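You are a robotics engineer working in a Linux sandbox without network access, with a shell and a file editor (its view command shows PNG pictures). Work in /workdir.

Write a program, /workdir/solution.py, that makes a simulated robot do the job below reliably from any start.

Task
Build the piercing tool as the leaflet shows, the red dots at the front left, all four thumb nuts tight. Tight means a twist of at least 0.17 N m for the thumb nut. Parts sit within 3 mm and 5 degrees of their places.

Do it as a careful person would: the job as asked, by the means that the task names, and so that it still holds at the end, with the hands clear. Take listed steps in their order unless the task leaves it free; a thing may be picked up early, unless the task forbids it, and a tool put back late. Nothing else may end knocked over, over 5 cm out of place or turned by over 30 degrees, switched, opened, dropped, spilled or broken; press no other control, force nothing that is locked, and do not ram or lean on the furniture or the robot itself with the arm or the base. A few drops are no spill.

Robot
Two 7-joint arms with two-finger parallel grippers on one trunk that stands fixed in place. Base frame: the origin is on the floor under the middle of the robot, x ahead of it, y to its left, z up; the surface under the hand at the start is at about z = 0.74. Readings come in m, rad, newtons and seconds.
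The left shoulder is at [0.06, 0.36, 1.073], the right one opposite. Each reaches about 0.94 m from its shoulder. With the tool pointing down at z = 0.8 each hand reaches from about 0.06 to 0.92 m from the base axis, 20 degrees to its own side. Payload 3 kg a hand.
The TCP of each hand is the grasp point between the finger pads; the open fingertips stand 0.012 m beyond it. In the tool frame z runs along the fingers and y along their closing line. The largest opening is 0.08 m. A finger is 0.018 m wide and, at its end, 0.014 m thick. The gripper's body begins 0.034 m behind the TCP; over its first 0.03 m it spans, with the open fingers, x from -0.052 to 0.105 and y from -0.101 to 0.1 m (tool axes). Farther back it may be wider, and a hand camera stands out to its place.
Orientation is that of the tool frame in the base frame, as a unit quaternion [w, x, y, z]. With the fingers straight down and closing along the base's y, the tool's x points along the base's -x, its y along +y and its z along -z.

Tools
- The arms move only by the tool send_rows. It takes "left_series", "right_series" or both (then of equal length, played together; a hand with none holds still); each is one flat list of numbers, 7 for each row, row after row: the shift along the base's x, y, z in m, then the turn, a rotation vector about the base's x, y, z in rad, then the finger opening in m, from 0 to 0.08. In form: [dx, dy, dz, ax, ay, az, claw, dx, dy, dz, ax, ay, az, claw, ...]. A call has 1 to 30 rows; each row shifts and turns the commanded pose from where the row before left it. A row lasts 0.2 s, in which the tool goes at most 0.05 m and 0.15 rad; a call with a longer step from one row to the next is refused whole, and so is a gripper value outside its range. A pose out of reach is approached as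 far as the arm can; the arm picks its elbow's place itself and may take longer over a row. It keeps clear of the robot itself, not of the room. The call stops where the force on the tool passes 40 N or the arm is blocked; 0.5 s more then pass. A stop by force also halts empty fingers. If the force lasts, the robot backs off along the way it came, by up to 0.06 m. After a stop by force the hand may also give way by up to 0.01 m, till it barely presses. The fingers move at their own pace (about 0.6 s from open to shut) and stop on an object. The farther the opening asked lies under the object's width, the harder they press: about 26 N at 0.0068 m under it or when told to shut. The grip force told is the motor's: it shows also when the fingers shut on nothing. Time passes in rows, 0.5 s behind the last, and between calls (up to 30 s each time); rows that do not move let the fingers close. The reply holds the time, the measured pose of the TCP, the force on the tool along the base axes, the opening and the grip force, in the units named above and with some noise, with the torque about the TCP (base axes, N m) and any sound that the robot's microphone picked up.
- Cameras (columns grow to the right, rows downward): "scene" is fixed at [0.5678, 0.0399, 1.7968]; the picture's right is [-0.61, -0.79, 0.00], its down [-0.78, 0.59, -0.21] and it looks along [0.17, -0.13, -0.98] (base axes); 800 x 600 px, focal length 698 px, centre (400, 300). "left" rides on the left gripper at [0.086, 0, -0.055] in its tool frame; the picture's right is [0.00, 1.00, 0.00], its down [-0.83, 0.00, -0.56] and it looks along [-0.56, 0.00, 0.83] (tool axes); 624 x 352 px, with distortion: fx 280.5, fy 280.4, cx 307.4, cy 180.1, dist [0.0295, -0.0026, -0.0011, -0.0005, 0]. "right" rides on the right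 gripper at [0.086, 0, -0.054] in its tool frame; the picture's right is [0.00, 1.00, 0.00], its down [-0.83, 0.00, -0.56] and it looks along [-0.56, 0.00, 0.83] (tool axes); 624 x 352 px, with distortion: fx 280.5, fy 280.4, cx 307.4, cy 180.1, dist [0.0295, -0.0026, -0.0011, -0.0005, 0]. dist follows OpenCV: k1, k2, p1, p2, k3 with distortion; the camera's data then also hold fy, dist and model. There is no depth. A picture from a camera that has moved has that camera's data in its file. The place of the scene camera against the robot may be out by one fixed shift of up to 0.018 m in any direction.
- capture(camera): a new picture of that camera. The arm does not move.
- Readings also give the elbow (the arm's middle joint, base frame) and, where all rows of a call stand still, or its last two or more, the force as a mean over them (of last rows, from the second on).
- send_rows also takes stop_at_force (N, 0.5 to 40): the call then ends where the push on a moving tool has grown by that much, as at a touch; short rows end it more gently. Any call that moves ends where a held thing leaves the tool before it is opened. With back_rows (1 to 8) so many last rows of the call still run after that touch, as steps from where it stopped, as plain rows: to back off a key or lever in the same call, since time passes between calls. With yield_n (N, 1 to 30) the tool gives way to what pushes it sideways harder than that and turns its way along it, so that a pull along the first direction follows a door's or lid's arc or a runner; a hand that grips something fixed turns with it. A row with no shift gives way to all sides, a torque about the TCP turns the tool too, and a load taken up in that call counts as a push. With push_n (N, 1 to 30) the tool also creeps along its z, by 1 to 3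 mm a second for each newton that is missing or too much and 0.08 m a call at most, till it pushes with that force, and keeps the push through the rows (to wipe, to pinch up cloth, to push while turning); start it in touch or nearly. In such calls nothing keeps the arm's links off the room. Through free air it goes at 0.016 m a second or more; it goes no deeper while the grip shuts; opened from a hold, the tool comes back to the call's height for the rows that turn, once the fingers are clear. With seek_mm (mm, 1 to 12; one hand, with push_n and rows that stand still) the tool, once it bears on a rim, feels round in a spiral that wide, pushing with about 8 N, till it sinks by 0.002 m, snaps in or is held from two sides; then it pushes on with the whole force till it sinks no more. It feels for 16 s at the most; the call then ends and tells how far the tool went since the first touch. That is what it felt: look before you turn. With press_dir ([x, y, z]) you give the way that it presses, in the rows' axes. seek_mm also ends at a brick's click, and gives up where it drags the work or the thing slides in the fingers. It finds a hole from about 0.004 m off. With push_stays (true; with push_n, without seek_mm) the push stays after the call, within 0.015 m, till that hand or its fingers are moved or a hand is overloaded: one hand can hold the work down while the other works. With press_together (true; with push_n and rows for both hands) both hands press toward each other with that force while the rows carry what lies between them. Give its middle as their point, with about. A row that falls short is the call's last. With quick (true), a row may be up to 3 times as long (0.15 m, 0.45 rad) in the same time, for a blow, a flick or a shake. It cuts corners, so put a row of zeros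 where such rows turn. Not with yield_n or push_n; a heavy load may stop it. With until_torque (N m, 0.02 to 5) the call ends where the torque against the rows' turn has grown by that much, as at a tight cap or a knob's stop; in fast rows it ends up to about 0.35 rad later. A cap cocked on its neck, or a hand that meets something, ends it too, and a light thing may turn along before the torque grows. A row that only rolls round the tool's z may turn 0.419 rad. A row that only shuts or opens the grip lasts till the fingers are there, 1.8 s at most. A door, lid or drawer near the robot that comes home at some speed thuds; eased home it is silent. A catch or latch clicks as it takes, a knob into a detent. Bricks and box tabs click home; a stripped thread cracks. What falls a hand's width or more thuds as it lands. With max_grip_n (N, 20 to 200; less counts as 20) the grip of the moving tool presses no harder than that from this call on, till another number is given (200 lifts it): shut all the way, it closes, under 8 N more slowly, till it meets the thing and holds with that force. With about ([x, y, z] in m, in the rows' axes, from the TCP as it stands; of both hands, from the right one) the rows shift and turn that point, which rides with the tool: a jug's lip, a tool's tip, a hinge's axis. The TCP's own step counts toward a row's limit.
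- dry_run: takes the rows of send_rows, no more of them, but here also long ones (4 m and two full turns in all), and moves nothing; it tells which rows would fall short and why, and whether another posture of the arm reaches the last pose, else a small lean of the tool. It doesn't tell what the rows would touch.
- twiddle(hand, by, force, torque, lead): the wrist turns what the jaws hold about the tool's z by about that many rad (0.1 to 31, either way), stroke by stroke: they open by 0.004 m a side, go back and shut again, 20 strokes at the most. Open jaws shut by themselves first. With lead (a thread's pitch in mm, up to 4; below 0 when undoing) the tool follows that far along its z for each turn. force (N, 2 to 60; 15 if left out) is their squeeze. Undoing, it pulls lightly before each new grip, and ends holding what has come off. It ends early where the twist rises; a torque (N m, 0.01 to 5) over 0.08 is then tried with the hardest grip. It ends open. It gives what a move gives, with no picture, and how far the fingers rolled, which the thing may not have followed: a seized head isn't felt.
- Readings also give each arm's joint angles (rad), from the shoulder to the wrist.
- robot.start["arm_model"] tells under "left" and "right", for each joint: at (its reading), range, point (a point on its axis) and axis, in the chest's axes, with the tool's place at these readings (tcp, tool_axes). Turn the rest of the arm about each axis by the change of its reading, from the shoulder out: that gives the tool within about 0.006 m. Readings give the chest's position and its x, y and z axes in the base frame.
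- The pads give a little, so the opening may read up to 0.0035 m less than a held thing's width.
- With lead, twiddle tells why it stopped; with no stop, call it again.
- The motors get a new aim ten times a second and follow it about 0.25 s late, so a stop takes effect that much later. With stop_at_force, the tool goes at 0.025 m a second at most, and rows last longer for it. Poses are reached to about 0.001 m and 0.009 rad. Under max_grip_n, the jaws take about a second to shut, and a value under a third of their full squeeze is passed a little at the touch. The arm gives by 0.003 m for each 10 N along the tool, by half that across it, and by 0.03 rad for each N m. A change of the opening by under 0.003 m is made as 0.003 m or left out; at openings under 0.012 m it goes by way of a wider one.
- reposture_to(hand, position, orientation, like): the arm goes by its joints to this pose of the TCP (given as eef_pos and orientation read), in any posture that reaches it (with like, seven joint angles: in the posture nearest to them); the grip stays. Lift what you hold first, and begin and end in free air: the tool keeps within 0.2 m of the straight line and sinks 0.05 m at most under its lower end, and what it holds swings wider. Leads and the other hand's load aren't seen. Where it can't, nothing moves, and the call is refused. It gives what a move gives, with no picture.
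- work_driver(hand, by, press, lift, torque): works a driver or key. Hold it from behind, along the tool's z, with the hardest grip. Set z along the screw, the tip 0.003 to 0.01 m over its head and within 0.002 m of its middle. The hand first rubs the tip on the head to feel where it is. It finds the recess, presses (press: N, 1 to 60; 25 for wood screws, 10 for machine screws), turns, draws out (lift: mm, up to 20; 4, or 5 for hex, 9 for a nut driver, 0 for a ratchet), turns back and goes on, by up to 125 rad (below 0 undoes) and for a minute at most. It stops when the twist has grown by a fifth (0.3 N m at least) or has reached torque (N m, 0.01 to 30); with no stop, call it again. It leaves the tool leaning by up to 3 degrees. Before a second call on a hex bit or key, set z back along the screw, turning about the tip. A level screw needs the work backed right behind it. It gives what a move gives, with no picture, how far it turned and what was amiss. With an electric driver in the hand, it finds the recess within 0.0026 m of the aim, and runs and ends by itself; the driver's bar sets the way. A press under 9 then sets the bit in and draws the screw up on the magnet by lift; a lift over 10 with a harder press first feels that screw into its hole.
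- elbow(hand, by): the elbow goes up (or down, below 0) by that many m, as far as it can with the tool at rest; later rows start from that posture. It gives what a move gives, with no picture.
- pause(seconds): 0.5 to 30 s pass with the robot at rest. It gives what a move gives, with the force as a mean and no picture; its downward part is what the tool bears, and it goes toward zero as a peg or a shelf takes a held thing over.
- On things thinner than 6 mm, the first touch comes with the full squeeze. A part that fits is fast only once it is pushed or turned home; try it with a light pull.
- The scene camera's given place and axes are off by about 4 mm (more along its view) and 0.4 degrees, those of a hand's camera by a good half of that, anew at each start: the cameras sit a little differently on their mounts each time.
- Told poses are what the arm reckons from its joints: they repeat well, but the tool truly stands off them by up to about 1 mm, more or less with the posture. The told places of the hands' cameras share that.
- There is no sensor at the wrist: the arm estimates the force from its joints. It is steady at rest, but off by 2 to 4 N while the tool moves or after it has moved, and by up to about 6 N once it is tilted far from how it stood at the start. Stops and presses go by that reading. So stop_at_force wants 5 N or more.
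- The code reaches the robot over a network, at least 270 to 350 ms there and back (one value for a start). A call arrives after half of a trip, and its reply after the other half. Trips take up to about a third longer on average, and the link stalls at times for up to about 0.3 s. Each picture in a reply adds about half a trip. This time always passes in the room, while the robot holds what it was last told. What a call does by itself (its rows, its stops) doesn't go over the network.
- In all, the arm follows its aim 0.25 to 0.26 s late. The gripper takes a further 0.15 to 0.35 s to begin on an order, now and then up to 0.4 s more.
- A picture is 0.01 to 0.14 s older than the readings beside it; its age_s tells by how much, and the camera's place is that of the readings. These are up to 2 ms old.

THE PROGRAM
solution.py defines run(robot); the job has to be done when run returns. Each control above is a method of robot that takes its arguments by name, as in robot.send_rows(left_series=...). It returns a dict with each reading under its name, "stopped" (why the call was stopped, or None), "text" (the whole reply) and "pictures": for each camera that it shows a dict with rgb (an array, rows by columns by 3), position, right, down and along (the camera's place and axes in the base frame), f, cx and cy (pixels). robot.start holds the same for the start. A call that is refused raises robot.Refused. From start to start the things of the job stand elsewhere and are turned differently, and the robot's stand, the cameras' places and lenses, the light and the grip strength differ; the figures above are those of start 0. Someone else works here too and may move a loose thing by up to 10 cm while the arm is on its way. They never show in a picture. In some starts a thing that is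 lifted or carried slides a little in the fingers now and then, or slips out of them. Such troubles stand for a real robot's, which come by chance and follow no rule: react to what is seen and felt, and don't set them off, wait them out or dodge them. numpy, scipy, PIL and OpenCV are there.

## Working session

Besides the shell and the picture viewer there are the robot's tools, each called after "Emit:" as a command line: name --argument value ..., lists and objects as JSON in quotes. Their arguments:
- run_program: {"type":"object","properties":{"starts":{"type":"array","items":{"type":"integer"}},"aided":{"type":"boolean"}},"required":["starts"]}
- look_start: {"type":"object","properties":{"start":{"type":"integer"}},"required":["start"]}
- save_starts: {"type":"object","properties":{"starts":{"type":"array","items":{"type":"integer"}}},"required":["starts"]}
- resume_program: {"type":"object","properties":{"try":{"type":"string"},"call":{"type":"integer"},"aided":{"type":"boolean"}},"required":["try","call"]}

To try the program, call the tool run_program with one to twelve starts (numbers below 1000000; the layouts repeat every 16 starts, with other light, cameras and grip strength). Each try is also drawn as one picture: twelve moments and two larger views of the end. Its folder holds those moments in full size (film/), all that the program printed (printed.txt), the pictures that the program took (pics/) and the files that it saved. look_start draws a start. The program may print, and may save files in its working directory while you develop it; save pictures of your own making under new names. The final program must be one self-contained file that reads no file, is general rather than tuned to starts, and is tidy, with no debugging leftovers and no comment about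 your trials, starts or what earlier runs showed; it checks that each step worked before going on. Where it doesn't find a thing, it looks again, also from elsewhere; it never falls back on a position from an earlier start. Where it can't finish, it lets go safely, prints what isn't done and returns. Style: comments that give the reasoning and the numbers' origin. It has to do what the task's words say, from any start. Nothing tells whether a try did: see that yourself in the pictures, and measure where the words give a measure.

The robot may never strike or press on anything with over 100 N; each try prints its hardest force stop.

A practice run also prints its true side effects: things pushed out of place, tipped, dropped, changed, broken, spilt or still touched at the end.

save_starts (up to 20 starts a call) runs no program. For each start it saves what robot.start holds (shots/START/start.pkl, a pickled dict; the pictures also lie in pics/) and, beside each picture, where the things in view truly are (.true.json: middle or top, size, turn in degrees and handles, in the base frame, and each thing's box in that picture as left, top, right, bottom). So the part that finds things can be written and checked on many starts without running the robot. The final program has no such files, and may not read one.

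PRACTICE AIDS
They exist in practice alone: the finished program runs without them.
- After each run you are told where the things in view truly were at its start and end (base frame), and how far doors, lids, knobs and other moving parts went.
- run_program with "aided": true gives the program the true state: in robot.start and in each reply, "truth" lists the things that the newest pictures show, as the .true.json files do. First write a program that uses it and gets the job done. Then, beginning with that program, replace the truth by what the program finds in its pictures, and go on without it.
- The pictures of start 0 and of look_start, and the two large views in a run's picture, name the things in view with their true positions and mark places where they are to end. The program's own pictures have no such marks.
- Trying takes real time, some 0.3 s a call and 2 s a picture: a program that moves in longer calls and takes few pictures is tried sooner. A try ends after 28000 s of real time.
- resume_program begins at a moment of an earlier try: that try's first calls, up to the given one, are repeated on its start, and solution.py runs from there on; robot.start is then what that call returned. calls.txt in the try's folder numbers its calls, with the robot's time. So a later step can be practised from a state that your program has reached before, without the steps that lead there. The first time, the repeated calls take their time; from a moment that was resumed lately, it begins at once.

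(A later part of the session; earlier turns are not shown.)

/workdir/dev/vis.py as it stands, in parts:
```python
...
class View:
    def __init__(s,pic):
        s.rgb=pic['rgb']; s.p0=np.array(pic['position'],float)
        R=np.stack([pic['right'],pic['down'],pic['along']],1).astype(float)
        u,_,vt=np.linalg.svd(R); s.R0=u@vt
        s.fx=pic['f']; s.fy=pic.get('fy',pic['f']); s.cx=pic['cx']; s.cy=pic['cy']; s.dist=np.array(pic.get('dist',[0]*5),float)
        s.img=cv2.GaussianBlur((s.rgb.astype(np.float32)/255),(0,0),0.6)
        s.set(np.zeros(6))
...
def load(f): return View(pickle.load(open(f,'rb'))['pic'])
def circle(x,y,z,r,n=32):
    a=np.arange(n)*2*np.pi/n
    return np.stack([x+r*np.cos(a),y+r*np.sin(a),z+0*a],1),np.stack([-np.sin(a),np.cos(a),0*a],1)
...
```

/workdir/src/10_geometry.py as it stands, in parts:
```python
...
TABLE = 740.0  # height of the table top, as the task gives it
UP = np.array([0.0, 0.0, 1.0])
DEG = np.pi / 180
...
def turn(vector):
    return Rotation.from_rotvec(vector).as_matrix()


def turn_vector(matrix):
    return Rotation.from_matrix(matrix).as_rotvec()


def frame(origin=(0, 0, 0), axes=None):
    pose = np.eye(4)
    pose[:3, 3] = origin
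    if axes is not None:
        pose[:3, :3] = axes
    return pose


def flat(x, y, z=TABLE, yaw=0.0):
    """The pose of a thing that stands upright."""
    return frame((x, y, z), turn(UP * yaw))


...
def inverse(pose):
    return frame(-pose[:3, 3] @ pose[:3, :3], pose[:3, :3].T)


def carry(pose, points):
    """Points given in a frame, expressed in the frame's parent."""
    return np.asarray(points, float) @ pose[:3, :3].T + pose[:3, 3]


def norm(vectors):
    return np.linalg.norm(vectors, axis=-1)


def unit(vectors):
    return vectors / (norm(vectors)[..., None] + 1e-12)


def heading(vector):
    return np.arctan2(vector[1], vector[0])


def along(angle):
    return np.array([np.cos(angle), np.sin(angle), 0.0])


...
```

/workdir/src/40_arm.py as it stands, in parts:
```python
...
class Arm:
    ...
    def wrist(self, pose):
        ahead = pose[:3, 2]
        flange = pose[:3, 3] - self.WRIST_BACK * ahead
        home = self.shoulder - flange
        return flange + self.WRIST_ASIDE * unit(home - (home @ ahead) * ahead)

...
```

Emit:
run_program --starts '[17,18,19,20,21,22,23,24,25,26,27,28]' --aided true

```text
start 17: the program ran to its end; ended at 58 s after 25 calls; force stops 0; side effects: none; picture: runs/010_start17/film.png
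truly, at the start (base frame, m): bolster middle [0.77, -0.139, 0.796], turned -98.0 degrees; die plate middle [0.914, -0.233, 0.747], turned -79.0 degrees; small die button middle [0.799, 0.205, 0.751], turned -110.0 degrees; small punch middle [0.897, 0.12, 0.773], turned -71.0 degrees; medium die button middle [0.779, 0.029, 0.751], turned -67.0 degrees; medium punch middle [0.913, 0.073, 0.773], turned -71.0 degrees; large die button middle [0.795, 0.143, 0.751], turned -108.0 degrees; large punch middle [0.88, 0.168, 0.773], turned -71.0 degrees; spacer middle [0.636, 0.067, 0.746], turned -78.0 degrees; spacer middle [0.694, 0.069, 0.746], turned -72.0 degrees; stripper plate middle [0.788, -0.355, 0.745], turned -76.0 degrees; die spring middle [0.656, 0.238, 0.77], turned -64.0 degrees; die spring middle [0.73, 0.22, 0.77], turned -105.0 degrees; punch holder middle [0.719, -0.5, 0.761], turned -17.0 degrees; backing plate middle [0.641, -0.363, 0.75], turned -75.0 degrees; thumb nut middle [0.594, -0.089, 0.747], turned -96.0 degrees
truly, at the end (base frame, m): bolster middle [0.77, -0.139, 0.796], turned -98.0 degrees; die plate middle [0.914, -0.233, 0.747], turned -79.0 degrees; small die button middle [0.799, 0.205, 0.751], turned -110.0 degrees; small punch middle [0.897, 0.12, 0.773], turned -71.0 degrees; medium die button middle [0.779, 0.029, 0.751], turned -67.0 degrees; medium punch middle [0.913, 0.073, 0.773], turned -71.0 degrees; large die button middle [0.795, 0.143, 0.751], turned -108.0 degrees; large punch middle [0.88, 0.168, 0.773], turned -71.0 degrees; spacer middle [0.636, 0.067, 0.746], turned -78.0 degrees; spacer middle [0.694, 0.069, 0.746], turned -72.0 degrees; stripper plate middle [0.788, -0.355, 0.745], turned -76.0 degrees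; die spring middle [0.656, 0.238, 0.77], turned -64.0 degrees; die spring middle [0.73, 0.22, 0.77], turned -105.0 degrees; punch holder middle [0.719, -0.5, 0.761], turned -17.0 degrees; backing plate middle [0.641, -0.363, 0.75], turned -75.0 degrees; thumb nut middle [0.594, -0.089, 0.747], turned -96.0 degrees

start 18: the program ran to its end; ended at 55 s after 25 calls; force stops 0; side effects: none; picture: runs/010_start18/film.png
truly, at the start (base frame, m): bolster middle [0.817, -0.107, 0.796], turned -118.0 degrees; die plate middle [0.928, -0.324, 0.747], turned -108.0 degrees; small die button middle [0.761, 0.147, 0.751], turned -97.0 degrees; small punch middle [0.841, 0.18, 0.773], turned -97.0 degrees; medium die button middle [0.76, 0.068, 0.751], turned -56.0 degrees; medium punch middle [0.835, 0.131, 0.773], turned -97.0 degrees; large die button middle [0.821, 0.045, 0.751], turned -79.0 degrees; large punch middle [0.848, 0.23, 0.773], turned -97.0 degrees; spacer middle [0.687, 0.046, 0.746], turned -63.0 degrees; spacer middle [0.664, 0.111, 0.746], turned -79.0 degrees; stripper plate middle [0.824, -0.322, 0.745], turned -111.0 degrees; die spring middle [0.674, 0.184, 0.77], turned -75.0 degrees; die spring middle [0.771, 0.243, 0.77], turned -88.0 degrees; punch holder middle [0.766, -0.498, 0.761], turned 12.0 degrees; backing plate middle [0.693, -0.358, 0.75], turned -81.0 degrees; thumb nut middle [0.637, -0.012, 0.747], turned -121.0 degrees
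truly, at the end (base frame, m): bolster middle [0.817, -0.107, 0.796], turned -118.0 degrees; die plate middle [0.928, -0.324, 0.747], turned -108.0 degrees; small die button middle [0.761, 0.147, 0.751], turned -97.0 degrees; small punch middle [0.841, 0.18, 0.773], turned -97.0 degrees; medium die button middle [0.76, 0.068, 0.751], turned -56.0 degrees; medium punch middle [0.835, 0.131, 0.773], turned -97.0 degrees; large die button middle [0.821, 0.045, 0.751], turned -79.0 degrees; large punch middle [0.848, 0.23, 0.773], turned -97.0 degrees; spacer middle [0.687, 0.046, 0.746], turned -63.0 degrees; spacer middle [0.664, 0.111, 0.746], turned -79.0 degrees; stripper plate middle [0.824, -0.322, 0.745], turned -111.0 degrees; die spring middle [0.674, 0.184, 0.77], turned -75.0 degrees; die spring middle [0.771, 0.243, 0.77], turned -88.0 degrees; punch holder middle [0.766, -0.498, 0.761], turned 12.0 degrees; backing plate middle [0.693, -0.358, 0.75], turned -81.0 degrees; thumb nut middle [0.637, -0.012, 0.747], turned -121.0 degrees

start 19: the program ran to its end; ended at 56 s after 25 calls; force stops 0; side effects: none; picture: runs/010_start19/film.png
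truly, at the start (base frame, m): bolster middle [0.786, -0.113, 0.796], turned -78.0 degrees; die plate middle [0.868, -0.35, 0.747], turned -73.0 degrees; small die button middle [0.803, 0.177, 0.751], turned -92.0 degrees; small punch middle [0.854, 0.165, 0.773], turned -87.0 degrees; medium die button middle [0.67, 0.033, 0.751], turned -70.0 degrees; medium punch middle [0.857, 0.115, 0.773], turned -87.0 degrees; large die button middle [0.764, 0.133, 0.751], turned -64.0 degrees; large punch middle [0.852, 0.215, 0.773], turned -87.0 degrees; spacer middle [0.698, 0.083, 0.746], turned -119.0 degrees; spacer middle [0.635, 0.098, 0.746], turned -98.0 degrees; stripper plate middle [0.715, -0.337, 0.745], turned -99.0 degrees; die spring middle [0.717, 0.246, 0.77], turned -94.0 degrees; die spring middle [0.782, 0.257, 0.77], turned -78.0 degrees; punch holder middle [0.695, -0.458, 0.761], turned 4.0 degrees; backing plate middle [0.603, -0.332, 0.75], turned -94.0 degrees; thumb nut middle [0.647, -0.021, 0.747], turned -64.0 degrees
truly, at the end (base frame, m): bolster middle [0.786, -0.113, 0.796], turned -78.0 degrees; die plate middle [0.868, -0.35, 0.747], turned -73.0 degrees; small die button middle [0.803, 0.177, 0.751], turned -92.0 degrees; small punch middle [0.854, 0.165, 0.773], turned -87.0 degrees; medium die button middle [0.67, 0.033, 0.751], turned -70.0 degrees; medium punch middle [0.857, 0.115, 0.773], turned -87.0 degrees; large die button middle [0.764, 0.133, 0.751], turned -64.0 degrees; large punch middle [0.852, 0.215, 0.773], turned -87.0 degrees; spacer middle [0.698, 0.083, 0.746], turned -119.0 degrees; spacer middle [0.635, 0.098, 0.746], turned -98.0 degrees; stripper plate middle [0.715, -0.337, 0.745], turned -99.0 degrees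; die spring middle [0.717, 0.246, 0.77], turned -94.0 degrees; die spring middle [0.782, 0.257, 0.77], turned -78.0 degrees; punch holder middle [0.695, -0.458, 0.761], turned 4.0 degrees; backing plate middle [0.603, -0.332, 0.75], turned -94.0 degrees; thumb nut middle [0.647, -0.021, 0.747], turned -64.0 degrees

start 20: the program ran to its end; ended at 56 s after 25 calls; force stops 0; side effects: none; picture: runs/010_start20/film.png
truly, at the start (base frame, m): bolster middle [0.752, -0.096, 0.796], turned -93.0 degrees; die plate middle [0.865, -0.299, 0.747], turned -74.0 degrees; small die button middle [0.66, 0.177, 0.751], turned -114.0 degrees; small punch middle [0.851, 0.026, 0.773], turned -84.0 degrees; medium die button middle [0.78, 0.077, 0.751], turned -112.0 degrees; medium punch middle [0.856, -0.024, 0.773], turned -84.0 degrees; large die button middle [0.849, 0.152, 0.751], turned -101.0 degrees; large punch middle [0.845, 0.076, 0.773], turned -84.0 degrees; spacer middle [0.583, -0.036, 0.746], turned -125.0 degrees; spacer middle [0.608, 0.103, 0.746], turned -89.0 degrees; stripper plate middle [0.782, -0.32, 0.745], turned -98.0 degrees; die spring middle [0.615, 0.17, 0.77], turned -78.0 degrees; die spring middle [0.731, 0.185, 0.77], turned -67.0 degrees; punch holder middle [0.822, -0.51, 0.761], turned 28.0 degrees; backing plate middle [0.686, -0.342, 0.75], turned -105.0 degrees; thumb nut middle [0.668, 0.03, 0.747], turned -123.0 degrees
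truly, at the end (base frame, m): bolster middle [0.752, -0.096, 0.796], turned -93.0 degrees; die plate middle [0.865, -0.299, 0.747], turned -74.0 degrees; small die button middle [0.66, 0.177, 0.751], turned -114.0 degrees; small punch middle [0.851, 0.026, 0.773], turned -84.0 degrees; medium die button middle [0.78, 0.077, 0.751], turned -112.0 degrees; medium punch middle [0.856, -0.024, 0.773], turned -84.0 degrees; large die button middle [0.849, 0.152, 0.751], turned -101.0 degrees; large punch middle [0.845, 0.076, 0.773], turned -84.0 degrees; spacer middle [0.583, -0.036, 0.746], turned -125.0 degrees; spacer middle [0.608, 0.103, 0.746], turned -89.0 degrees; stripper plate middle [0.782, -0.32, 0.745], turned -98.0 degrees; die spring middle [0.615, 0.17, 0.77], turned -78.0 degrees; die spring middle [0.731, 0.185, 0.77], turned -67.0 degrees; punch holder middle [0.822, -0.51, 0.761], turned 28.0 degrees; backing plate middle [0.686, -0.342, 0.75], turned -105.0 degrees; thumb nut middle [0.668, 0.03, 0.747], turned -123.0 degrees

start 21: the program ran to its end; ended at 59 s after 25 calls; force stops 0; side effects: none; picture: runs/010_start21/film.png
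truly, at the start (base frame, m): bolster middle [0.765, -0.135, 0.796], turned -104.0 degrees; die plate middle [0.901, -0.229, 0.747], turned -110.0 degrees; small die button middle [0.815, 0.198, 0.751], turned -90.0 degrees; small punch middle [0.879, 0.108, 0.773], turned -86.0 degrees; medium die button middle [0.817, 0.088, 0.751], turned -80.0 degrees; medium punch middle [0.883, 0.059, 0.773], turned -86.0 degrees; large die button middle [0.791, 0.029, 0.751], turned -57.0 degrees; large punch middle [0.876, 0.158, 0.773], turned -86.0 degrees; spacer middle [0.748, 0.092, 0.746], turned -101.0 degrees; spacer middle [0.584, 0.05, 0.746], turned -55.0 degrees; stripper plate middle [0.765, -0.374, 0.745], turned -121.0 degrees; die spring middle [0.691, 0.173, 0.77], turned -113.0 degrees; die spring middle [0.785, 0.25, 0.77], turned -63.0 degrees; punch holder middle [0.726, -0.511, 0.761], turned 15.0 degrees; backing plate middle [0.626, -0.362, 0.75], turned -109.0 degrees; thumb nut middle [0.667, -0.008, 0.747], turned -77.0 degrees
truly, at the end (base frame, m): bolster middle [0.765, -0.135, 0.796], turned -104.0 degrees; die plate middle [0.901, -0.229, 0.747], turned -110.0 degrees; small die button middle [0.815, 0.198, 0.751], turned -90.0 degrees; small punch middle [0.879, 0.108, 0.773], turned -86.0 degrees; medium die button middle [0.817, 0.088, 0.751], turned -80.0 degrees; medium punch middle [0.883, 0.059, 0.773], turned -86.0 degrees; large die button middle [0.791, 0.029, 0.751], turned -57.0 degrees; large punch middle [0.876, 0.158, 0.773], turned -86.0 degrees; spacer middle [0.748, 0.092, 0.746], turned -101.0 degrees; spacer middle [0.584, 0.05, 0.746], turned -55.0 degrees; stripper plate middle [0.765, -0.374, 0.745], turned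 -121.0 degrees; die spring middle [0.691, 0.173, 0.77], turned -113.0 degrees; die spring middle [0.785, 0.25, 0.77], turned -63.0 degrees; punch holder middle [0.726, -0.511, 0.761], turned 15.0 degrees; backing plate middle [0.626, -0.362, 0.75], turned -109.0 degrees; thumb nut middle [0.667, -0.008, 0.747], turned -77.0 degrees

start 22: the program ran to its end; ended at 56 s after 25 calls; force stops 0; side effects: none; picture: runs/010_start22/film.png
truly, at the start (base frame, m): bolster middle [0.773, -0.11, 0.796], turned -73.0 degrees; die plate middle [0.93, -0.307, 0.747], turned -87.0 degrees; small die button middle [0.753, 0.143, 0.751], turned -58.0 degrees; small punch middle [0.911, 0.161, 0.773], turned -127.0 degrees; medium die button middle [0.803, 0.048, 0.751], turned -101.0 degrees; medium punch middle [0.881, 0.121, 0.773], turned -127.0 degrees; large die button middle [0.648, 0.003, 0.751], turned -87.0 degrees; large punch middle [0.941, 0.201, 0.773], turned -127.0 degrees; spacer middle [0.804, 0.11, 0.746], turned -88.0 degrees; spacer middle [0.697, 0.073, 0.746], turned -91.0 degrees; stripper plate middle [0.816, -0.345, 0.745], turned -82.0 degrees; die spring middle [0.598, 0.227, 0.77], turned -76.0 degrees; die spring middle [0.741, 0.232, 0.77], turned -110.0 degrees; punch holder middle [0.751, -0.479, 0.761], turned 2.0 degrees; backing plate middle [0.713, -0.339, 0.75], turned -87.0 degrees; thumb nut middle [0.614, -0.041, 0.747], turned -74.0 degrees
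truly, at the end (base frame, m): bolster middle [0.773, -0.11, 0.796], turned -73.0 degrees; die plate middle [0.93, -0.307, 0.747], turned -87.0 degrees; small die button middle [0.753, 0.143, 0.751], turned -58.0 degrees; small punch middle [0.911, 0.161, 0.773], turned -127.0 degrees; medium die button middle [0.803, 0.048, 0.751], turned -101.0 degrees; medium punch middle [0.881, 0.121, 0.773], turned -127.0 degrees; large die button middle [0.648, 0.003, 0.751], turned -87.0 degrees; large punch middle [0.941, 0.201, 0.773], turned -127.0 degrees; spacer middle [0.804, 0.11, 0.746], turned -88.0 degrees; spacer middle [0.697, 0.073, 0.746], turned -91.0 degrees; stripper plate middle [0.816, -0.345, 0.745], turned -82.0 degrees; die spring middle [0.598, 0.227, 0.77], turned -76.0 degrees; die spring middle [0.741, 0.232, 0.77], turned -110.0 degrees; punch holder middle [0.751, -0.479, 0.761], turned 2.0 degrees; backing plate middle [0.713, -0.339, 0.75], turned -87.0 degrees; thumb nut middle [0.614, -0.041, 0.747], turned -74.0 degrees

start 23: the program ran to its end; ended at 59 s after 25 calls; force stops 0; side effects: none; picture: runs/010_start23/film.png
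truly, at the start (base frame, m): bolster middle [0.797, -0.103, 0.796], turned -61.0 degrees; die plate middle [0.868, -0.315, 0.747], turned -84.0 degrees; small die button middle [0.672, 0.067, 0.751], turned -92.0 degrees; small punch middle [0.868, 0.134, 0.773], turned -96.0 degrees; medium die button middle [0.744, 0.095, 0.751], turned -89.0 degrees; medium punch middle [0.863, 0.085, 0.773], turned -96.0 degrees; large die button middle [0.771, 0.136, 0.751], turned -56.0 degrees; large punch middle [0.873, 0.184, 0.773], turned -96.0 degrees; spacer middle [0.735, 0.048, 0.746], turned -110.0 degrees; spacer middle [0.665, 0.158, 0.746], turned -89.0 degrees; stripper plate middle [0.763, -0.317, 0.745], turned -110.0 degrees; die spring middle [0.653, 0.107, 0.77], turned -93.0 degrees; die spring middle [0.8, 0.252, 0.77], turned -95.0 degrees; punch holder middle [0.821, -0.483, 0.761], turned -18.0 degrees; backing plate middle [0.639, -0.307, 0.75], turned -87.0 degrees; thumb nut middle [0.622, -0.025, 0.747], turned -62.0 degrees
truly, at the end (base frame, m): bolster middle [0.797, -0.103, 0.796], turned -61.0 degrees; die plate middle [0.868, -0.315, 0.747], turned -84.0 degrees; small die button middle [0.672, 0.067, 0.751], turned -92.0 degrees; small punch middle [0.868, 0.134, 0.773], turned -96.0 degrees; medium die button middle [0.744, 0.095, 0.751], turned -89.0 degrees; medium punch middle [0.863, 0.085, 0.773], turned -96.0 degrees; large die button middle [0.771, 0.136, 0.751], turned -56.0 degrees; large punch middle [0.873, 0.184, 0.773], turned -96.0 degrees; spacer middle [0.735, 0.048, 0.746], turned -110.0 degrees; spacer middle [0.665, 0.158, 0.746], turned -89.0 degrees; stripper plate middle [0.763, -0.317, 0.745], turned -110.0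 degrees; die spring middle [0.653, 0.107, 0.77], turned -93.0 degrees; die spring middle [0.8, 0.252, 0.77], turned -95.0 degrees; punch holder middle [0.821, -0.483, 0.761], turned -18.0 degrees; backing plate middle [0.639, -0.307, 0.75], turned -87.0 degrees; thumb nut middle [0.622, -0.025, 0.747], turned -62.0 degrees

start 24: the program ran to its end; ended at 54 s after 25 calls; force stops 0; side effects: none; picture: runs/010_start24/film.png
truly, at the start (base frame, m): bolster middle [0.755, -0.094, 0.796], turned -100.0 degrees; die plate middle [0.896, -0.21, 0.747], turned -103.0 degrees; small die button middle [0.673, 0.057, 0.751], turned -58.0 degrees; small punch middle [0.88, 0.048, 0.773], turned -101.0 degrees; medium die button middle [0.79, 0.077, 0.751], turned -89.0 degrees; medium punch middle [0.87, -0.001, 0.773], turned -101.0 degrees; large die button middle [0.812, 0.126, 0.751], turned -95.0 degrees; large punch middle [0.89, 0.097, 0.773], turned -101.0 degrees; spacer middle [0.754, 0.124, 0.746], turned -99.0 degrees; spacer middle [0.647, 0.132, 0.746], turned -77.0 degrees; stripper plate middle [0.77, -0.366, 0.745], turned -94.0 degrees; die spring middle [0.833, 0.2, 0.77], turned -51.0 degrees; die spring middle [0.708, 0.175, 0.77], turned -114.0 degrees; punch holder middle [0.776, -0.514, 0.761], turned -19.0 degrees; backing plate middle [0.642, -0.36, 0.75], turned -101.0 degrees; thumb nut middle [0.618, -0.129, 0.747], turned -68.0 degrees
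truly, at the end (base frame, m): bolster middle [0.755, -0.094, 0.796], turned -100.0 degrees; die plate middle [0.896, -0.21, 0.747], turned -103.0 degrees; small die button middle [0.673, 0.057, 0.751], turned -58.0 degrees; small punch middle [0.88, 0.048, 0.773], turned -101.0 degrees; medium die button middle [0.79, 0.077, 0.751], turned -89.0 degrees; medium punch middle [0.87, -0.001, 0.773], turned -101.0 degrees; large die button middle [0.812, 0.126, 0.751], turned -95.0 degrees; large punch middle [0.89, 0.097, 0.773], turned -101.0 degrees; spacer middle [0.754, 0.124, 0.746], turned -99.0 degrees; spacer middle [0.647, 0.132, 0.746], turned -77.0 degrees; stripper plate middle [0.77, -0.366, 0.745], turned -94.0 degrees; die spring middle [0.833, 0.2, 0.77], turned -51.0 degrees; die spring middle [0.708, 0.175, 0.77], turned -114.0 degrees; punch holder middle [0.776, -0.514, 0.761], turned -19.0 degrees; backing plate middle [0.642, -0.36, 0.75], turned -101.0 degrees; thumb nut middle [0.618, -0.129, 0.747], turned -68.0 degrees

start 25: the program ran to its end; ended at 54 s after 25 calls; force stops 0; side effects: none; picture: runs/010_start25/film.png
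truly, at the start (base frame, m): bolster middle [0.823, -0.123, 0.796], turned -83.0 degrees; die plate middle [0.923, -0.347, 0.747], turned -82.0 degrees; small die button middle [0.776, 0.069, 0.751], turned -101.0 degrees; small punch middle [0.898, 0.128, 0.773], turned -73.0 degrees; medium die button middle [0.702, 0.015, 0.751], turned -99.0 degrees; medium punch middle [0.912, 0.08, 0.773], turned -73.0 degrees; large die button middle [0.82, 0.151, 0.751], turned -66.0 degrees; large punch middle [0.883, 0.176, 0.773], turned -73.0 degrees; spacer middle [0.624, 0.012, 0.746], turned -57.0 degrees; spacer middle [0.741, 0.131, 0.746], turned -56.0 degrees; stripper plate middle [0.854, -0.338, 0.745], turned -87.0 degrees; die spring middle [0.709, 0.257, 0.77], turned -119.0 degrees; die spring middle [0.647, 0.223, 0.77], turned -64.0 degrees; punch holder middle [0.793, -0.51, 0.761], turned 24.0 degrees; backing plate middle [0.666, -0.351, 0.75], turned -111.0 degrees; thumb nut middle [0.621, -0.144, 0.747], turned -99.0 degrees
truly, at the end (base frame, m): bolster middle [0.823, -0.123, 0.796], turned -83.0 degrees; die plate middle [0.923, -0.347, 0.747], turned -82.0 degrees; small die button middle [0.776, 0.069, 0.751], turned -101.0 degrees; small punch middle [0.898, 0.128, 0.773], turned -73.0 degrees; medium die button middle [0.702, 0.015, 0.751], turned -99.0 degrees; medium punch middle [0.912, 0.08, 0.773], turned -73.0 degrees; large die button middle [0.82, 0.151, 0.751], turned -66.0 degrees; large punch middle [0.883, 0.176, 0.773], turned -73.0 degrees; spacer middle [0.624, 0.012, 0.746], turned -57.0 degrees; spacer middle [0.741, 0.131, 0.746], turned -56.0 degrees; stripper plate middle [0.854, -0.338, 0.745], turned -87.0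 degrees; die spring middle [0.709, 0.257, 0.77], turned -119.0 degrees; die spring middle [0.647, 0.223, 0.77], turned -64.0 degrees; punch holder middle [0.793, -0.51, 0.761], turned 24.0 degrees; backing plate middle [0.666, -0.351, 0.75], turned -111.0 degrees; thumb nut middle [0.621, -0.144, 0.747], turned -99.0 degrees

start 26: the program ran to its end; ended at 59 s after 25 calls; force stops 0; side effects: none; picture: runs/010_start26/film.png
truly, at the start (base frame, m): bolster middle [0.77, -0.12, 0.796], turned -105.0 degrees; die plate middle [0.923, -0.286, 0.747], turned -101.0 degrees; small die button middle [0.673, 0.108, 0.751], turned -85.0 degrees; small punch middle [0.885, 0.131, 0.773], turned -57.0 degrees; medium die button middle [0.784, 0.11, 0.751], turned -120.0 degrees; medium punch middle [0.913, 0.09, 0.773], turned -57.0 degrees; large die button middle [0.718, 0.164, 0.751], turned -85.0 degrees; large punch middle [0.858, 0.173, 0.773], turned -57.0 degrees; spacer middle [0.717, 0.072, 0.746], turned -83.0 degrees; spacer middle [0.667, 0.01, 0.746], turned -77.0 degrees; stripper plate middle [0.785, -0.385, 0.745], turned -84.0 degrees; die spring middle [0.589, 0.144, 0.77], turned -123.0 degrees; die spring middle [0.662, 0.176, 0.77], turned -89.0 degrees; punch holder middle [0.701, -0.51, 0.761], turned 3.0 degrees; backing plate middle [0.634, -0.342, 0.75], turned -89.0 degrees; thumb nut middle [0.628, -0.032, 0.747], turned -89.0 degrees
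truly, at the end (base frame, m): bolster middle [0.77, -0.12, 0.796], turned -105.0 degrees; die plate middle [0.923, -0.286, 0.747], turned -101.0 degrees; small die button middle [0.673, 0.108, 0.751], turned -85.0 degrees; small punch middle [0.885, 0.131, 0.773], turned -57.0 degrees; medium die button middle [0.784, 0.11, 0.751], turned -120.0 degrees; medium punch middle [0.913, 0.09, 0.773], turned -57.0 degrees; large die button middle [0.718, 0.164, 0.751], turned -85.0 degrees; large punch middle [0.858, 0.173, 0.773], turned -57.0 degrees; spacer middle [0.717, 0.072, 0.746], turned -83.0 degrees; spacer middle [0.667, 0.01, 0.746], turned -77.0 degrees; stripper plate middle [0.785, -0.385, 0.745], turned -84.0 degrees; die spring middle [0.589, 0.144, 0.77], turned -123.0 degrees; die spring middle [0.662, 0.176, 0.77], turned -89.0 degrees; punch holder middle [0.701, -0.51, 0.761], turned 3.0 degrees; backing plate middle [0.634, -0.342, 0.75], turned -89.0 degrees; thumb nut middle [0.628, -0.032, 0.747], turned -89.0 degrees

start 27: the program ran to its end; ended at 56 s after 25 calls; force stops 0; side effects: none; picture: runs/010_start27/film.png
truly, at the start (base frame, m): bolster middle [0.814, -0.12, 0.796], turned -68.0 degrees; die plate middle [0.903, -0.364, 0.747], turned -97.0 degrees; small die button middle [0.804, 0.129, 0.751], turned -85.0 degrees; small punch middle [0.907, 0.131, 0.773], turned -85.0 degrees; medium die button middle [0.685, 0.008, 0.751], turned -66.0 degrees; medium punch middle [0.911, 0.081, 0.773], turned -85.0 degrees; large die button middle [0.83, 0.076, 0.751], turned -99.0 degrees; large punch middle [0.902, 0.181, 0.773], turned -85.0 degrees; spacer middle [0.625, 0.023, 0.746], turned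 -124.0 degrees; spacer middle [0.802, 0.172, 0.746], turned -75.0 degrees; stripper plate middle [0.774, -0.353, 0.745], turned -121.0 degrees; die spring middle [0.603, 0.117, 0.77], turned -106.0 degrees; die spring middle [0.711, 0.205, 0.77], turned -65.0 degrees; punch holder middle [0.821, -0.503, 0.761], turned -4.0 degrees; backing plate middle [0.657, -0.345, 0.75], turned -106.0 degrees; thumb nut middle [0.62, -0.031, 0.747], turned -85.0 degrees
truly, at the end (base frame, m): bolster middle [0.814, -0.12, 0.796], turned -68.0 degrees; die plate middle [0.903, -0.364, 0.747], turned -97.0 degrees; small die button middle [0.804, 0.129, 0.751], turned -85.0 degrees; small punch middle [0.907, 0.131, 0.773], turned -85.0 degrees; medium die button middle [0.685, 0.008, 0.751], turned -66.0 degrees; medium punch middle [0.911, 0.081, 0.773], turned -85.0 degrees; large die button middle [0.83, 0.076, 0.751], turned -99.0 degrees; large punch middle [0.902, 0.181, 0.773], turned -85.0 degrees; spacer middle [0.625, 0.023, 0.746], turned -124.0 degrees; spacer middle [0.802, 0.172, 0.746], turned -75.0 degrees; stripper plate middle [0.774, -0.353, 0.745], turned -121.0 degrees; die spring middle [0.603, 0.117, 0.77], turned -106.0 degrees; die spring middle [0.711, 0.205, 0.77], turned -65.0 degrees; punch holder middle [0.821, -0.503, 0.761], turned -4.0 degrees; backing plate middle [0.657, -0.345, 0.75], turned -106.0 degrees; thumb nut middle [0.62, -0.031, 0.747], turned -85.0 degrees

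start 28: the program ran to its end; ended at 55 s after 25 calls; force stops 0; side effects: none; picture: runs/010_start28/film.png
truly, at the start (base frame, m): bolster middle [0.822, -0.121, 0.796], turned -95.0 degrees; die plate middle [0.891, -0.338, 0.747], turned -60.0 degrees; small die button middle [0.745, 0.057, 0.751], turned -80.0 degrees; small punch middle [0.927, 0.137, 0.773], turned -100.0 degrees; medium die button middle [0.651, 0.07, 0.751], turned -79.0 degrees; medium punch middle [0.918, 0.088, 0.773], turned -100.0 degrees; large die button middle [0.767, 0.125, 0.751], turned -56.0 degrees; large punch middle [0.936, 0.186, 0.773], turned -100.0 degrees; spacer middle [0.798, 0.071, 0.746], turned -92.0 degrees; spacer middle [0.618, 0.033, 0.746], turned -109.0 degrees; stripper plate middle [0.775, -0.335, 0.745], turned -92.0 degrees; die spring middle [0.631, 0.224, 0.77], turned -71.0 degrees; die spring middle [0.71, 0.188, 0.77], turned -94.0 degrees; punch holder middle [0.797, -0.466, 0.761], turned -10.0 degrees; backing plate middle [0.691, -0.308, 0.75], turned -111.0 degrees; thumb nut middle [0.614, -0.166, 0.747], turned -71.0 degrees
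truly, at the end (base frame, m): bolster middle [0.822, -0.121, 0.796], turned -95.0 degrees; die plate middle [0.891, -0.338, 0.747], turned -60.0 degrees; small die button middle [0.745, 0.057, 0.751], turned -80.0 degrees; small punch middle [0.927, 0.137, 0.773], turned -100.0 degrees; medium die button middle [0.651, 0.07, 0.751], turned -79.0 degrees; medium punch middle [0.918, 0.088, 0.773], turned -100.0 degrees; large die button middle [0.767, 0.125, 0.751], turned -56.0 degrees; large punch middle [0.936, 0.186, 0.773], turned -100.0 degrees; spacer middle [0.798, 0.071, 0.746], turned -92.0 degrees; spacer middle [0.618, 0.033, 0.746], turned -109.0 degrees; stripper plate middle [0.775, -0.335, 0.745], turned -92.0 degrees; die spring middle [0.631, 0.224, 0.77], turned -71.0 degrees; die spring middle [0.71, 0.188, 0.77], turned -94.0 degrees; punch holder middle [0.797, -0.466, 0.761], turned -10.0 degrees; backing plate middle [0.691, -0.308, 0.75], turned -111.0 degrees; thumb nut middle [0.614, -0.166, 0.747], turned -71.0 degrees
```

```bash
cd /workdir; cat > src/20_shapes.py <<'E'
# ---------------------------------------------------------------- shapes

def block(length, width, bottom, top, x=0.0, y=0.0, corner=0.0):
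    """A solid: middle, half sizes and corner radius of an outline drawn up along z."""
    return (x, y, (bottom + top) / 2, length / 2, width / 2, (top - bottom) / 2, corner)


def rod(diameter, bottom, top, x=0.0):
    return block(diameter, diameter, bottom, top, x, corner=diameter / 2)


def outline(solid, z, spacing):
    """Points round a solid's outline at a height, with the outline's direction at each."""
    x, y, _, half_x, half_y, _, corner = solid
    points, tangents = [], []
    count = max(4, round(corner * np.pi / 2 / spacing)) if corner > 2 else 1
    for k, signs in enumerate([(1, 1), (-1, 1), (-1, -1), (1, -1)]):
        middle = np.array([x + signs[0] * (half_x - corner), y + signs[1] * (half_y - corner), z])
        for angle in (k + (np.arange(count) + 0.5) / count) * np.pi / 2:
            points.append(middle + corner * along(angle))
            tangents.append(along(angle + np.pi / 2))
        out, ahead = along((k + 1) * np.pi / 2), along((k + 2) * np.pi / 2)
        length = 2 * ((half_y if k % 2 else half_x) - corner)
        steps = round(length / spacing)
        for step in range(steps):
            points.append(middle + corner * out + ahead * length * (step + 0.5) / steps)
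            tangents.append(ahead)
    return np.array(points), np.array(tangents)


def distance_to(solids, points):
    """Each point's distance from the nearest of the solids; below 0 it is inside."""
    solids = np.asarray(solids)[:, None]
    beyond = np.abs(points - solids[..., :3]) - solids[..., 3:6]
    corner = solids[..., 6]
    x, y, z = beyond[..., 0] + corner, beyond[..., 1] + corner, beyond[..., 2]
    aside = np.hypot(x.clip(0), y.clip(0)) + np.maximum(x, y).clip(max=0) - corner
    return (np.hypot(aside.clip(0), z.clip(0)) + np.maximum(aside, z).clip(max=0)).min(0)


def hidden_by(solids, points, eye, grow):
    """Which points have one of the solids, grown by so much, between them and the eye."""
    solids = np.asarray(solids)[:, None]
    start, ray, half = points - solids[..., :3], eye - points + 1e-9, solids[..., 3:6] + grow
    near, far = (-np.sign(ray) * half - start) / ray, (np.sign(ray) * half - start) / ray
    enter, leave = near.max(-1).clip(0), far.min(-1).clip(max=1)
    # Within its bounding box a rod is hit only if the ray comes near enough to its axis.
    closest = -(start[..., :2] * ray[:, :2]).sum(-1) / (ray[:, :2] ** 2).sum(-1)
    passing = norm(start[..., :2] + closest.clip(enter, leave)[..., None] * ray[:, :2])
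    is_rod = solids[..., 6] == solids[..., 3]
    return ((enter < leave) & (~is_rod | (passing < half[..., 0]))).any(0)


class Shape:
    """What a kind of thing is like, in its own frame: origin under its middle, x along it."""

    BEVEL = 0.5  # the broken edges show this far from the faces' planes

    def __init__(self, name, colour, solids, holes=(), dot=None):
        """The first solid is the body; holes are (x, diameter, bottom, top)."""
        self.name, self.colour, self.dot = name, colour, dot
        self.solids = np.array(solids)
        self.holes = [rod(diameter, bottom, top, x) for x, diameter, bottom, top in holes]
        self.round = self.solids[0, 6] == self.solids[0, 3]
        self.length, self.width = 2 * self.solids[0, 3:5]
        self.top = self.solids[0, 2] + self.solids[0, 5]
        self.height = (self.solids[:, 2] + self.solids[:, 5]).max()
        self.radius = np.hypot(max(self.length, self.width) / 2 + 10, self.height)

        rims = [outline(s, s[2] + end * (s[5] - self.BEVEL), 2.5)
                for s in solids for end in (-1, 1)]
        rims += [outline(s, s[2] + end * s[5], 2.0) for s in self.holes for end in (-1, 1)]
        self.rim_points, self.rim_tangents = (np.vstack(column) for column in zip(*rims))

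        skin = [outline(s, z, 3.0)[0] for s in solids
                for z in np.linspace(s[2] - s[5], s[2] + s[5], int(s[5] / 2) + 2)]
        skin += [self.face(s, 4.0) for s in solids]
        self.skin = np.vstack(skin)
        face = self.face(solids[0], self.width / 8)
        self.paint = face[distance_to([solids[0]], face - UP * self.solids[0, 5]) < -1]
        if self.holes:
            self.paint = self.paint[distance_to(self.holes, self.paint) > 0.8]

    @staticmethod
    def face(solid, spacing):
        """A grid of points on a solid's top."""
        x, y = (np.arange(-(half // spacing), half // spacing + 1) * spacing for half in solid[3:5])
        grid = np.array([(a, b, solid[5]) for a in x for b in y]) + solid[:3]
        return grid[distance_to([solid], grid) < 1e-6]

    def edges(self, eye):
        """Points and directions of the edges that show from an eye, given in this frame."""
        points, tangents = [self.rim_points], [self.rim_tangents]
        for x, y, z, radius, _, half_height, corner in self.solids:
            towards = eye[:2] - (x, y)
            if corner == radius and norm(towards) > 2 * radius and half_height > 2:
                heights = z + np.arange(1.5 - half_height, half_height - 1, 2.0)
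                for side in (-1, 1):
                    angle = heading(towards) + side * np.arccos(radius / norm(towards))
                    points.append((x, y, 0) + radius * along(angle) + heights[:, None] * UP)
                    tangents.append(np.tile(UP, (len(heights), 1)))
        points, tangents = np.vstack(points), np.vstack(tangents)
        shows = ~hidden_by(self.solids, points, eye, -0.25)
        return points[shows], tangents[shows]


# The parts' sizes were measured in calibrated close-ups. +x is the tool's right end, and -y
# its front. Studs stand at +-52, pillars at +-98, the three stations at -26, -2 and 25.
STUDS, PILLARS, STATIONS = (-52, 52), (-98, 98), (-26, -2, 25)
SIZES = ("small", "medium", "large")


def plate(name, colour, length, width, thickness, bores, solids=(), holes=()):
    holes = [(x, bore, 0, thickness) for x, bore in zip(STATIONS, bores)] + list(holes)
    return Shape(name, colour, [block(length, width, 0, thickness, corner=3), *solids], holes,
                 dot=(-38, 7.5 - width / 2, thickness))


BOLSTER = Shape("bolster", "blue", [
    block(236, 84, 0, 24, corner=8), rod(16, 24, 111, PILLARS[0]), rod(19, 24, 111, PILLARS[1]),
    *[rod(10, 24, 59, x) for x in STUDS], *[rod(7.5, 59, 69, x) for x in STUDS]])
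DIE_PLATE = plate("die plate", "steel", 126, 44, 14, (13.7, 16.3, 19.3),
                  holes=[(x, 10.4, 0, 14) for x in STUDS])
STRIPPER = plate("stripper plate", "brass", 126, 40, 10, (6, 8.5, 11),
                 holes=[(x, 10.4, 0, 10) for x in STUDS])
HOLDER = plate("punch holder", "blue", 232, 44, 14, (8.5, 10.5, 12.5),
               solids=[*[rod(28, 14, 20, x) for x in PILLARS], *[rod(10, 14, 32, x) for x in STUDS],
                       *[rod(7.5, 32, 42, x) for x in STUDS]],
               holes=[(PILLARS[0], 16.5, 0, 20), (PILLARS[1], 19.3, 0, 20)])
BACKING = Shape("backing plate", "black",
                [block(126, 40, 9, 19, corner=3), *[block(22, 40, 0, 9, x) for x in STUDS]],
                [(x, 10.2, 0, 19) for x in STUDS])
BUTTONS = [Shape(f"{size} die button", "black", [rod(outer, 0, 22)], [(0, bore, 0, 22)])
           for size, outer, bore in zip(SIZES, (13, 16, 19), (5, 7.5, 10))]
PUNCHES = [Shape(f"{size} punch", "steel",
                 [rod(shank + 6, 46, 55), rod(shank, 19, 46), rod(tip, 0, 19)])
           for size, shank, tip in zip(SIZES, (8, 10, 12), (4.5, 7, 9.5))]
SPACER = Shape("spacer", "steel", [rod(18.5, 0, 12)], [(0, 10.6, 0, 12)])
NUT = Shape("thumb nut", "brass", [rod(25, 5, 15), rod(16, 0, 5)], [(0, 8, 0, 15)])
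SPRING = Shape("die spring", "brass", [rod(29.6, 0, 61)], [(0, 20, 0, 61)])
STAND = Shape("punch stand", "wood", [block(170, 50, 0, 36)])


class Part:
    """One thing on the table, and where it was last seen."""

    def __init__(self, shape, pose=None):
        self.shape, self.pose = shape, pose

    @property
    def name(self):
        return self.shape.name

    @property
    def middle(self):
        return carry(self.pose, UP * self.shape.height / 2)

    @property
    def skin(self):
        return carry(self.pose, self.shape.skin)


def finger_solids(opening):
    """The fingers in the tool frame: pads 18 by 14 mm, on links that splay towards the palm."""
    steps = [(18, 14, -6, 12, 0), (20, 18, -15, -6, 1), (21, 23, -34, -15, 3)]
    return [block(length, width, back, front, y=side * (opening / 2 + gap + width / 2))
            for length, width, back, front, gap in steps for side in (-1, 1)]


# The rest of the hand in the tool frame, as it shows in the other hand's camera: palm,
# connector, camera, the camera's stalk and the wrist.
HAND_BODY = [block(42, 208, -115, -34, corner=12), block(32, 36, -82, -45, x=-36),
             block(35, 26, -82, -49, x=93.5), block(60, 26, -100, -68, x=50),
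             rod(92, -260, -110)]


E
cat > src/30_vision.py <<'E'
# ---------------------------------------------------------------- pictures

class Mount:
    """How a hand camera truly sits, relative to its told place and axes."""

    # The task puts the error at some 2 to 3 mm and a quarter of a degree.
    SPREAD = np.array([3, 3, 3, 0.006, 0.006, 0.006])

    def __init__(self):
        self.error = np.zeros(6)


class View:
    """A picture with all that is needed to lay shapes into it."""

    def __init__(self, picture, mount, tool, opening):
        axes = np.column_stack([picture["right"], picture["down"], picture["along"]])
        self.told = frame(1000 * np.asarray(picture["position"]), turn(turn_vector(axes)))
        self.focal = np.array([picture["f"], picture.get("fy", picture["f"])])
        self.centre = np.array([picture["cx"], picture["cy"]])
        self.distortion = picture.get("dist", np.zeros(5))
        self.mount, self.tool = mount, tool
        self.fingers = finger_solids(opening)
        self.image = cv2.GaussianBlur(picture["rgb"].astype(np.float32) / 255, (0, 0), 0.6)
        self.size = np.array(self.image.shape[1::-1])

    @property
    def pose(self):
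        return self.told @ frame(self.mount.error[:3], turn(self.mount.error[3:]))

    def project(self, points):
        local = carry(inverse(self.pose), points)
        depth = local[..., 2].clip(1e-3)
        x, y = (local[..., 0] / depth).clip(-2, 2), (local[..., 1] / depth).clip(-2, 2)
        k1, k2, p1, p2, k3 = self.distortion
        square = x * x + y * y
        gain = 1 + square * (k1 + square * (k2 + square * k3))
        bent = np.stack([x * gain + 2 * p1 * x * y + p2 * (square + 2 * x * x),
                         y * gain + 2 * p2 * x * y + p1 * (square + 2 * y * y)], -1)
        return bent * self.focal + self.centre

    def shows(self, points, others=()):
        """Which points are in the picture, and behind neither a finger nor one of the others."""
        pixels, eye = self.project(points), self.pose[:3, 3]
        shown = ((pixels > 3) & (pixels < self.size - 4)).all(-1)
        if not shown.any():
            return shown
        middle = points[shown].mean(0)
        ray, spread = unit(middle - eye), norm(points[shown] - middle).max()
        screens = [(self.tool, self.fingers)] + [
            (other.pose, other.shape.solids) for other in others
            if norm(np.cross(other.middle - eye, ray)) < other.shape.radius + spread]
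        for pose, solids in screens:
            local = inverse(pose)
            shown[shown] = ~hidden_by(solids, carry(local, points[shown]), carry(local, eye), 0.8)
        return shown

    def sample(self, image, pixels):
        pixels = pixels.astype(np.float32)
        return cv2.remap(image, pixels[..., 0], pixels[..., 1], cv2.INTER_LINEAR)

    def match(self, part, others, reach):
        """Look across each visible edge of a part, up to reach pixels off, for the picture's edge.

        Returns the points, the unit normals in the picture, the offsets along them in pixels
        and whether an edge was found.
        """
        points, tangents = part.shape.edges(carry(inverse(part.pose), self.pose[:3, 3]))
        points, tangents = carry(part.pose, points), tangents @ part.pose[:3, :3].T
        shown = self.shows(points, [other for other in others if other is not part])
        points, tangents = points[shown], tangents[shown]
        if not len(points):
            return points, np.zeros((0, 2)), np.zeros(0), np.zeros(0, bool)
        pixels = self.project(points)
        ahead = unit(self.project(points + 0.1 * tangents) - pixels)
        normals = ahead[:, ::-1] * (1, -1)
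        offsets = np.arange(-reach - 1, reach + 1.01, 0.5)
        line = pixels[:, None] + normals[:, None] * offsets[:, None]
        before, on, after = (self.sample(self.image, line + k * ahead[:, None]) for k in (-1, 0, 1))
        profile = (before + on + after) / 3
        across = norm(profile[:, 2:] - profile[:, :-2])
        # What changes along the edge as well is grain, wear or some other edge that crosses it.
        strength = across - 0.5 * norm(after - before)[:, 1:-1] / 2
        peaks = (across[:, 1:-1] >= across[:, :-2]) & (across[:, 1:-1] > across[:, 2:])
        nearness = np.exp(-0.5 * (offsets[2:-2] / (0.6 * reach)) ** 2)
        best = np.argmax(peaks * strength[:, 1:-1] * nearness, 1)
        rows = np.arange(len(points))
        low, top, high = (across[rows, best + k] for k in range(3))
        fine = 0.25 * (low - high) / np.minimum(low - 2 * top + high, -1e-9)
        found = peaks[rows, best] & (strength[rows, best + 1] > 0.012)
        return points, normals, offsets[best + 2] + fine.clip(-0.25, 0.25), found


# How far a fit may take a part from where it is expected: shifts in mm, then turns in rad.
ON_TABLE = np.array([20, 20, 1e-3, 1e-5, 1e-5, 0.3])


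def fit(parts, views, others=(), spread=ON_TABLE, axes=np.eye(3), mounts=(), reaches=(5, 3, 2, 1.5)):
    """Move the parts, and the cameras' mounts if given, until their edges lie on the pictures'.

    Gauss-Newton with Cauchy weights; each round looks for the edges anew and less far off.
    The spread holds along the given axes.
    """
    unknowns = list(parts) + list(mounts)
    spreads = np.concatenate([spread] * len(parts) + [Mount.SPREAD] * len(mounts))
    gone = np.concatenate([np.zeros(6 * len(parts))] + [mount.error for mount in mounts])
    scene = list(dict.fromkeys([*parts, *others]))
    for reach in reaches:
        slopes, misses = [np.zeros((0, len(gone)))], [np.zeros(0)]
        for view, part in itertools.product(views, parts):
            points, normals, offsets, found = view.match(part, scene, reach)
            points, normals, camera = points[found], normals[found], view.pose
            local = carry(inverse(camera), points)
            pull = np.column_stack([normals, -(normals * local[:, :2]).sum(1) / local[:, 2]])
            pull *= view.focal[0] / local[:, 2:]  # pixels for each mm that the point moves
            slope = np.zeros((len(points), len(unknowns), 6))
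            if view.mount in mounts:
                slope[:, unknowns.index(view.mount)] = -np.hstack([pull, np.cross(local, pull)])
            pull = pull @ camera[:3, :3].T
            slope[:, unknowns.index(part)] = np.hstack(
                [pull @ axes, np.cross(points - part.middle, pull) @ axes])
            slopes.append(slope.reshape(len(points), len(gone)))
            misses.append(offsets[found])
        slope, miss, step = np.vstack(slopes) * spreads, np.concatenate(misses), np.zeros(len(gone))
        for scale in np.geomspace(reach / 2, reach / 4, 6):
            weighted = slope.T / (1 + ((miss - slope @ step) / scale) ** 2)
            step = np.linalg.solve(weighted @ slope + np.eye(len(gone)),
                                   weighted @ miss - gone / spreads)
        step *= spreads
        gone += step
        for unknown, change in zip(unknowns, step.reshape(-1, 6)):
            if unknown in mounts:
                unknown.error = unknown.error + change
            else:
                spin, middle = turn(axes @ change[3:]), unknown.middle
                unknown.pose = frame(middle + axes @ change[:3] - spin @ middle, spin) @ unknown.pose


E
cat > dev/lib.py <<'E'
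import glob,pickle,time,sys,os
exec(''.join(open(f).read() for f in sorted(glob.glob('/workdir/src/*.py'))))
np.set_printoptions(precision=2,suppress=True,linewidth=200)
SH={s.name:s for s in [BOLSTER,DIE_PLATE,STRIPPER,HOLDER,BACKING,*BUTTONS,*PUNCHES,SPACER,NUT,SPRING]}
def load_survey(f):
    S=pickle.load(open(f,'rb')); M={'left':Mount(),'right':Mount()}
    V=[View(s['pic'],M[s['side']],s['tool'],s['width']) for s in S]
    P=[]
    for s in S:
        for t in s['truth'] or []:
            c=np.array(t['centre'])*1000
            p=Part(SH[t['name']],flat(c[0],c[1],t['foot_top_z'][0]*1000,t['yaw']*DEG))
            old=[q for q in P if q.shape is p.shape and (norm(q.middle-p.middle)<5 or p.shape not in(NUT,SPACER,SPRING))]
            if not old: P.append(p)
            elif norm(old[0].middle-p.middle)>5: print('  moved',p.name,old[0].middle,p.middle)
    pu={p.name:p for p in P}
    P.append(Part(STAND,pu['small punch'].pose.copy())); P[-1].pose[2,3]=TABLE
    return V,M,P
def draw(v,parts,others=None,sc=2,reach=2,crop=None):
    im=cv2.resize((v.image*255).astype(np.uint8)[...,::-1],None,fx=sc,fy=sc,interpolation=cv2.INTER_CUBIC)
    box=[]
    for p in parts:
        pts,n,off,ok=v.match(p,others or parts,reach)
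        if not len(pts): continue
        uv=v.project(pts); box.append(uv)
        for q,o,k in zip(uv,off,ok):
            cv2.circle(im,tuple(np.round((q+0.5)*sc-0.5).astype(int)),1 if sc>2 else 0,(0,255,0) if k and abs(o)<0.7 else (255,0,255),-1)
    if crop and box:
        b=np.vstack(box); a=np.clip((b.min(0)-crop)*sc,0,None).astype(int); e=((b.max(0)+crop)*sc).astype(int); im=im[a[1]:e[1],a[0]:e[0]]
    return np.ascontiguousarray(im[::-1,::-1])
def sheet(ims,fn='/workdir/v/a.png',W=1900):
    rows=[];cur=[];w=0
    for im in ims:
        im=im[:,:W]
        if w+im.shape[1]>W and cur: rows.append(cur);cur=[];w=0
        cur.append(im);w+=im.shape[1]
    rows.append(cur); out=[]
    for r in rows:
        H=max(i.shape[0] for i in r); o=np.zeros((H,W,3),np.uint8); x=0
        for i in r: o[:i.shape[0],x:x+i.shape[1]]=i; x+=i.shape[1]
        out.append(o)
    cv2.imwrite(fn,np.vstack(out))
SURV=sorted(glob.glob('/workdir/runs/*/survey.pkl'))
E
cat > dev/s1.py <<'E'
exec(open('/workdir/dev/lib.py').read())
out={}
for f in SURV:
    V,M,P=load_survey(f); T=[p.middle for p in P]; t=time.time()
    fit(P[:0]+[p for p in P if p.shape is BOLSTER],V,P,mounts=list(M.values()),reaches=(12,9,6,4,3,2))
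    e1=[m.error.copy() for m in M.values()]
    fit(P,V,P,mounts=list(M.values()),reaches=(4,3,2,1.5,1.5))
    d=np.array([p.middle-q for p,q in zip(P,T)])[:,:2]
    print(f.split('/')[-2],len(P),'%.1fs'%(time.time()-t),'mean',d.mean(0),'sd',d.std(0),'max',abs(d).max().round(2),*[m.error*[1,1,1,1e3,1e3,1e3] for m in M.values()],'d',*[abs((m.error-e)*[1,1,1,1e3,1e3,1e3]).max().round(1) for m,e in zip(M.values(),e1)])
    out[f]=({k:m.error for k,m in M.items()},[(p.name,p.pose) for p in P])
pickle.dump(out,open('/workdir/dev/fits.pkl','wb'))
sheet([draw(V[i],P,sc=3) for i in (1,7)])
E
python3 dev/s1.py
```

```text
009_start0 17 1.9s mean [ 0.12 -0.37] sd [0.29 0.3 ] max 0.77 [ 4.34 -1.18 -0.68  0.79  4.3  -0.43] [ 0.5   0.71 -4.25 -1.24 -0.27 -2.11] d 0.8 4.5
010_start17 17 1.8s mean [-0.32  0.25] sd [0.46 0.66] max 1.34 [-2.04 -3.76  1.23 -0.13 -0.61 -0.41] [-0.06 -1.4  -3.19 -2.58 -1.98  1.2 ] d 2.3 1.2
010_start18 17 1.8s mean [ 1.45 -0.36] sd [0.69 0.44] max 2.52 [-0.92 -1.74 -2.68  1.44  1.83  1.99] [-2.28 -1.37  3.65 -3.84  3.23 -3.53] d 4.3 4.3
010_start19 17 1.9s mean [ 0.12 -0.24] sd [0.3  0.29] max 0.73 [-2.4  -2.26  3.54  0.36 -2.16  2.34] [-1.11 -0.88 -2.19  2.89 -4.    2.06] d 1.8 1.7
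010_start20 17 2.0s mean [-0.09 -0.17] sd [0.36 0.32] max 0.76 [-2.76  0.13 -0.5   1.82 -1.16 -4.24] [-1.41 -0.3   1.69 -1.62  1.45 -4.4 ] d 2.7 2.4
010_start21 17 1.9s mean [-0.07 -0.11] sd [0.34 0.36] max 0.88 [ 0.78 -1.77  0.52 -0.98 -0.51 -4.1 ] [ 2.67  1.04 -0.66 -0.24  1.92 -0.64] d 2.2 3.3
010_start22 17 1.9s mean [-0.04  0.09] sd [0.19 0.34] max 0.83 [-2.63  1.92 -3.97  3.82  3.69  6.01] [ 0.35 -0.12  1.4   0.03 -1.68 -0.99] d 0.8 1.5
010_start23 17 2.2s mean [-0.03 -0.19] sd [0.32 0.35] max 0.7 [ 0.27 -1.72 -0.28 -1.71 -2.93  1.1 ] [3.64 0.03 1.9  0.32 4.76 1.24] d 0.9 0.7
010_start24 17 2.1s mean [0.4  0.41] sd [0.35 0.39] max 1.43 [-1.51 -1.45  3.   -4.49 -2.59  0.88] [ 1.57  0.63  2.35 -1.19 -5.56  1.87] d 3.4 2.1
010_start25 17 1.8s mean [0.07 0.26] sd [0.36 0.22] max 0.73 [ 0.46 -0.22  2.27  1.82 -3.97 -1.22] [-0.25  0.21 -4.69  0.72  2.92 -2.15] d 1.7 1.1
010_start26 17 1.9s mean [0.34 0.41] sd [0.34 0.38] max 1.05 [-2.25  1.16  0.34 -1.58 -1.93 -0.29] [ 1.68 -1.38  0.8  -3.42 -1.86  0.59] d 1.7 3.2
010_start27 17 1.9s mean [0.17 0.  ] sd [0.33 0.31] max 0.75 [-3.68 -2.65 -3.93 -3.56  3.56 -2.73] [ 0.3   2.24  3.   -1.7   3.68  1.62] d 0.3 3.0
010_start28 17 1.9s mean [ 0.76 -0.02] sd [0.32 0.36] max 1.22 [ 0.19 -0.47  3.23  1.61  1.39  0.87] [ 1.09 -1.26  5.54 -2.15 -3.45  0.64] d 0.9 0.5
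```

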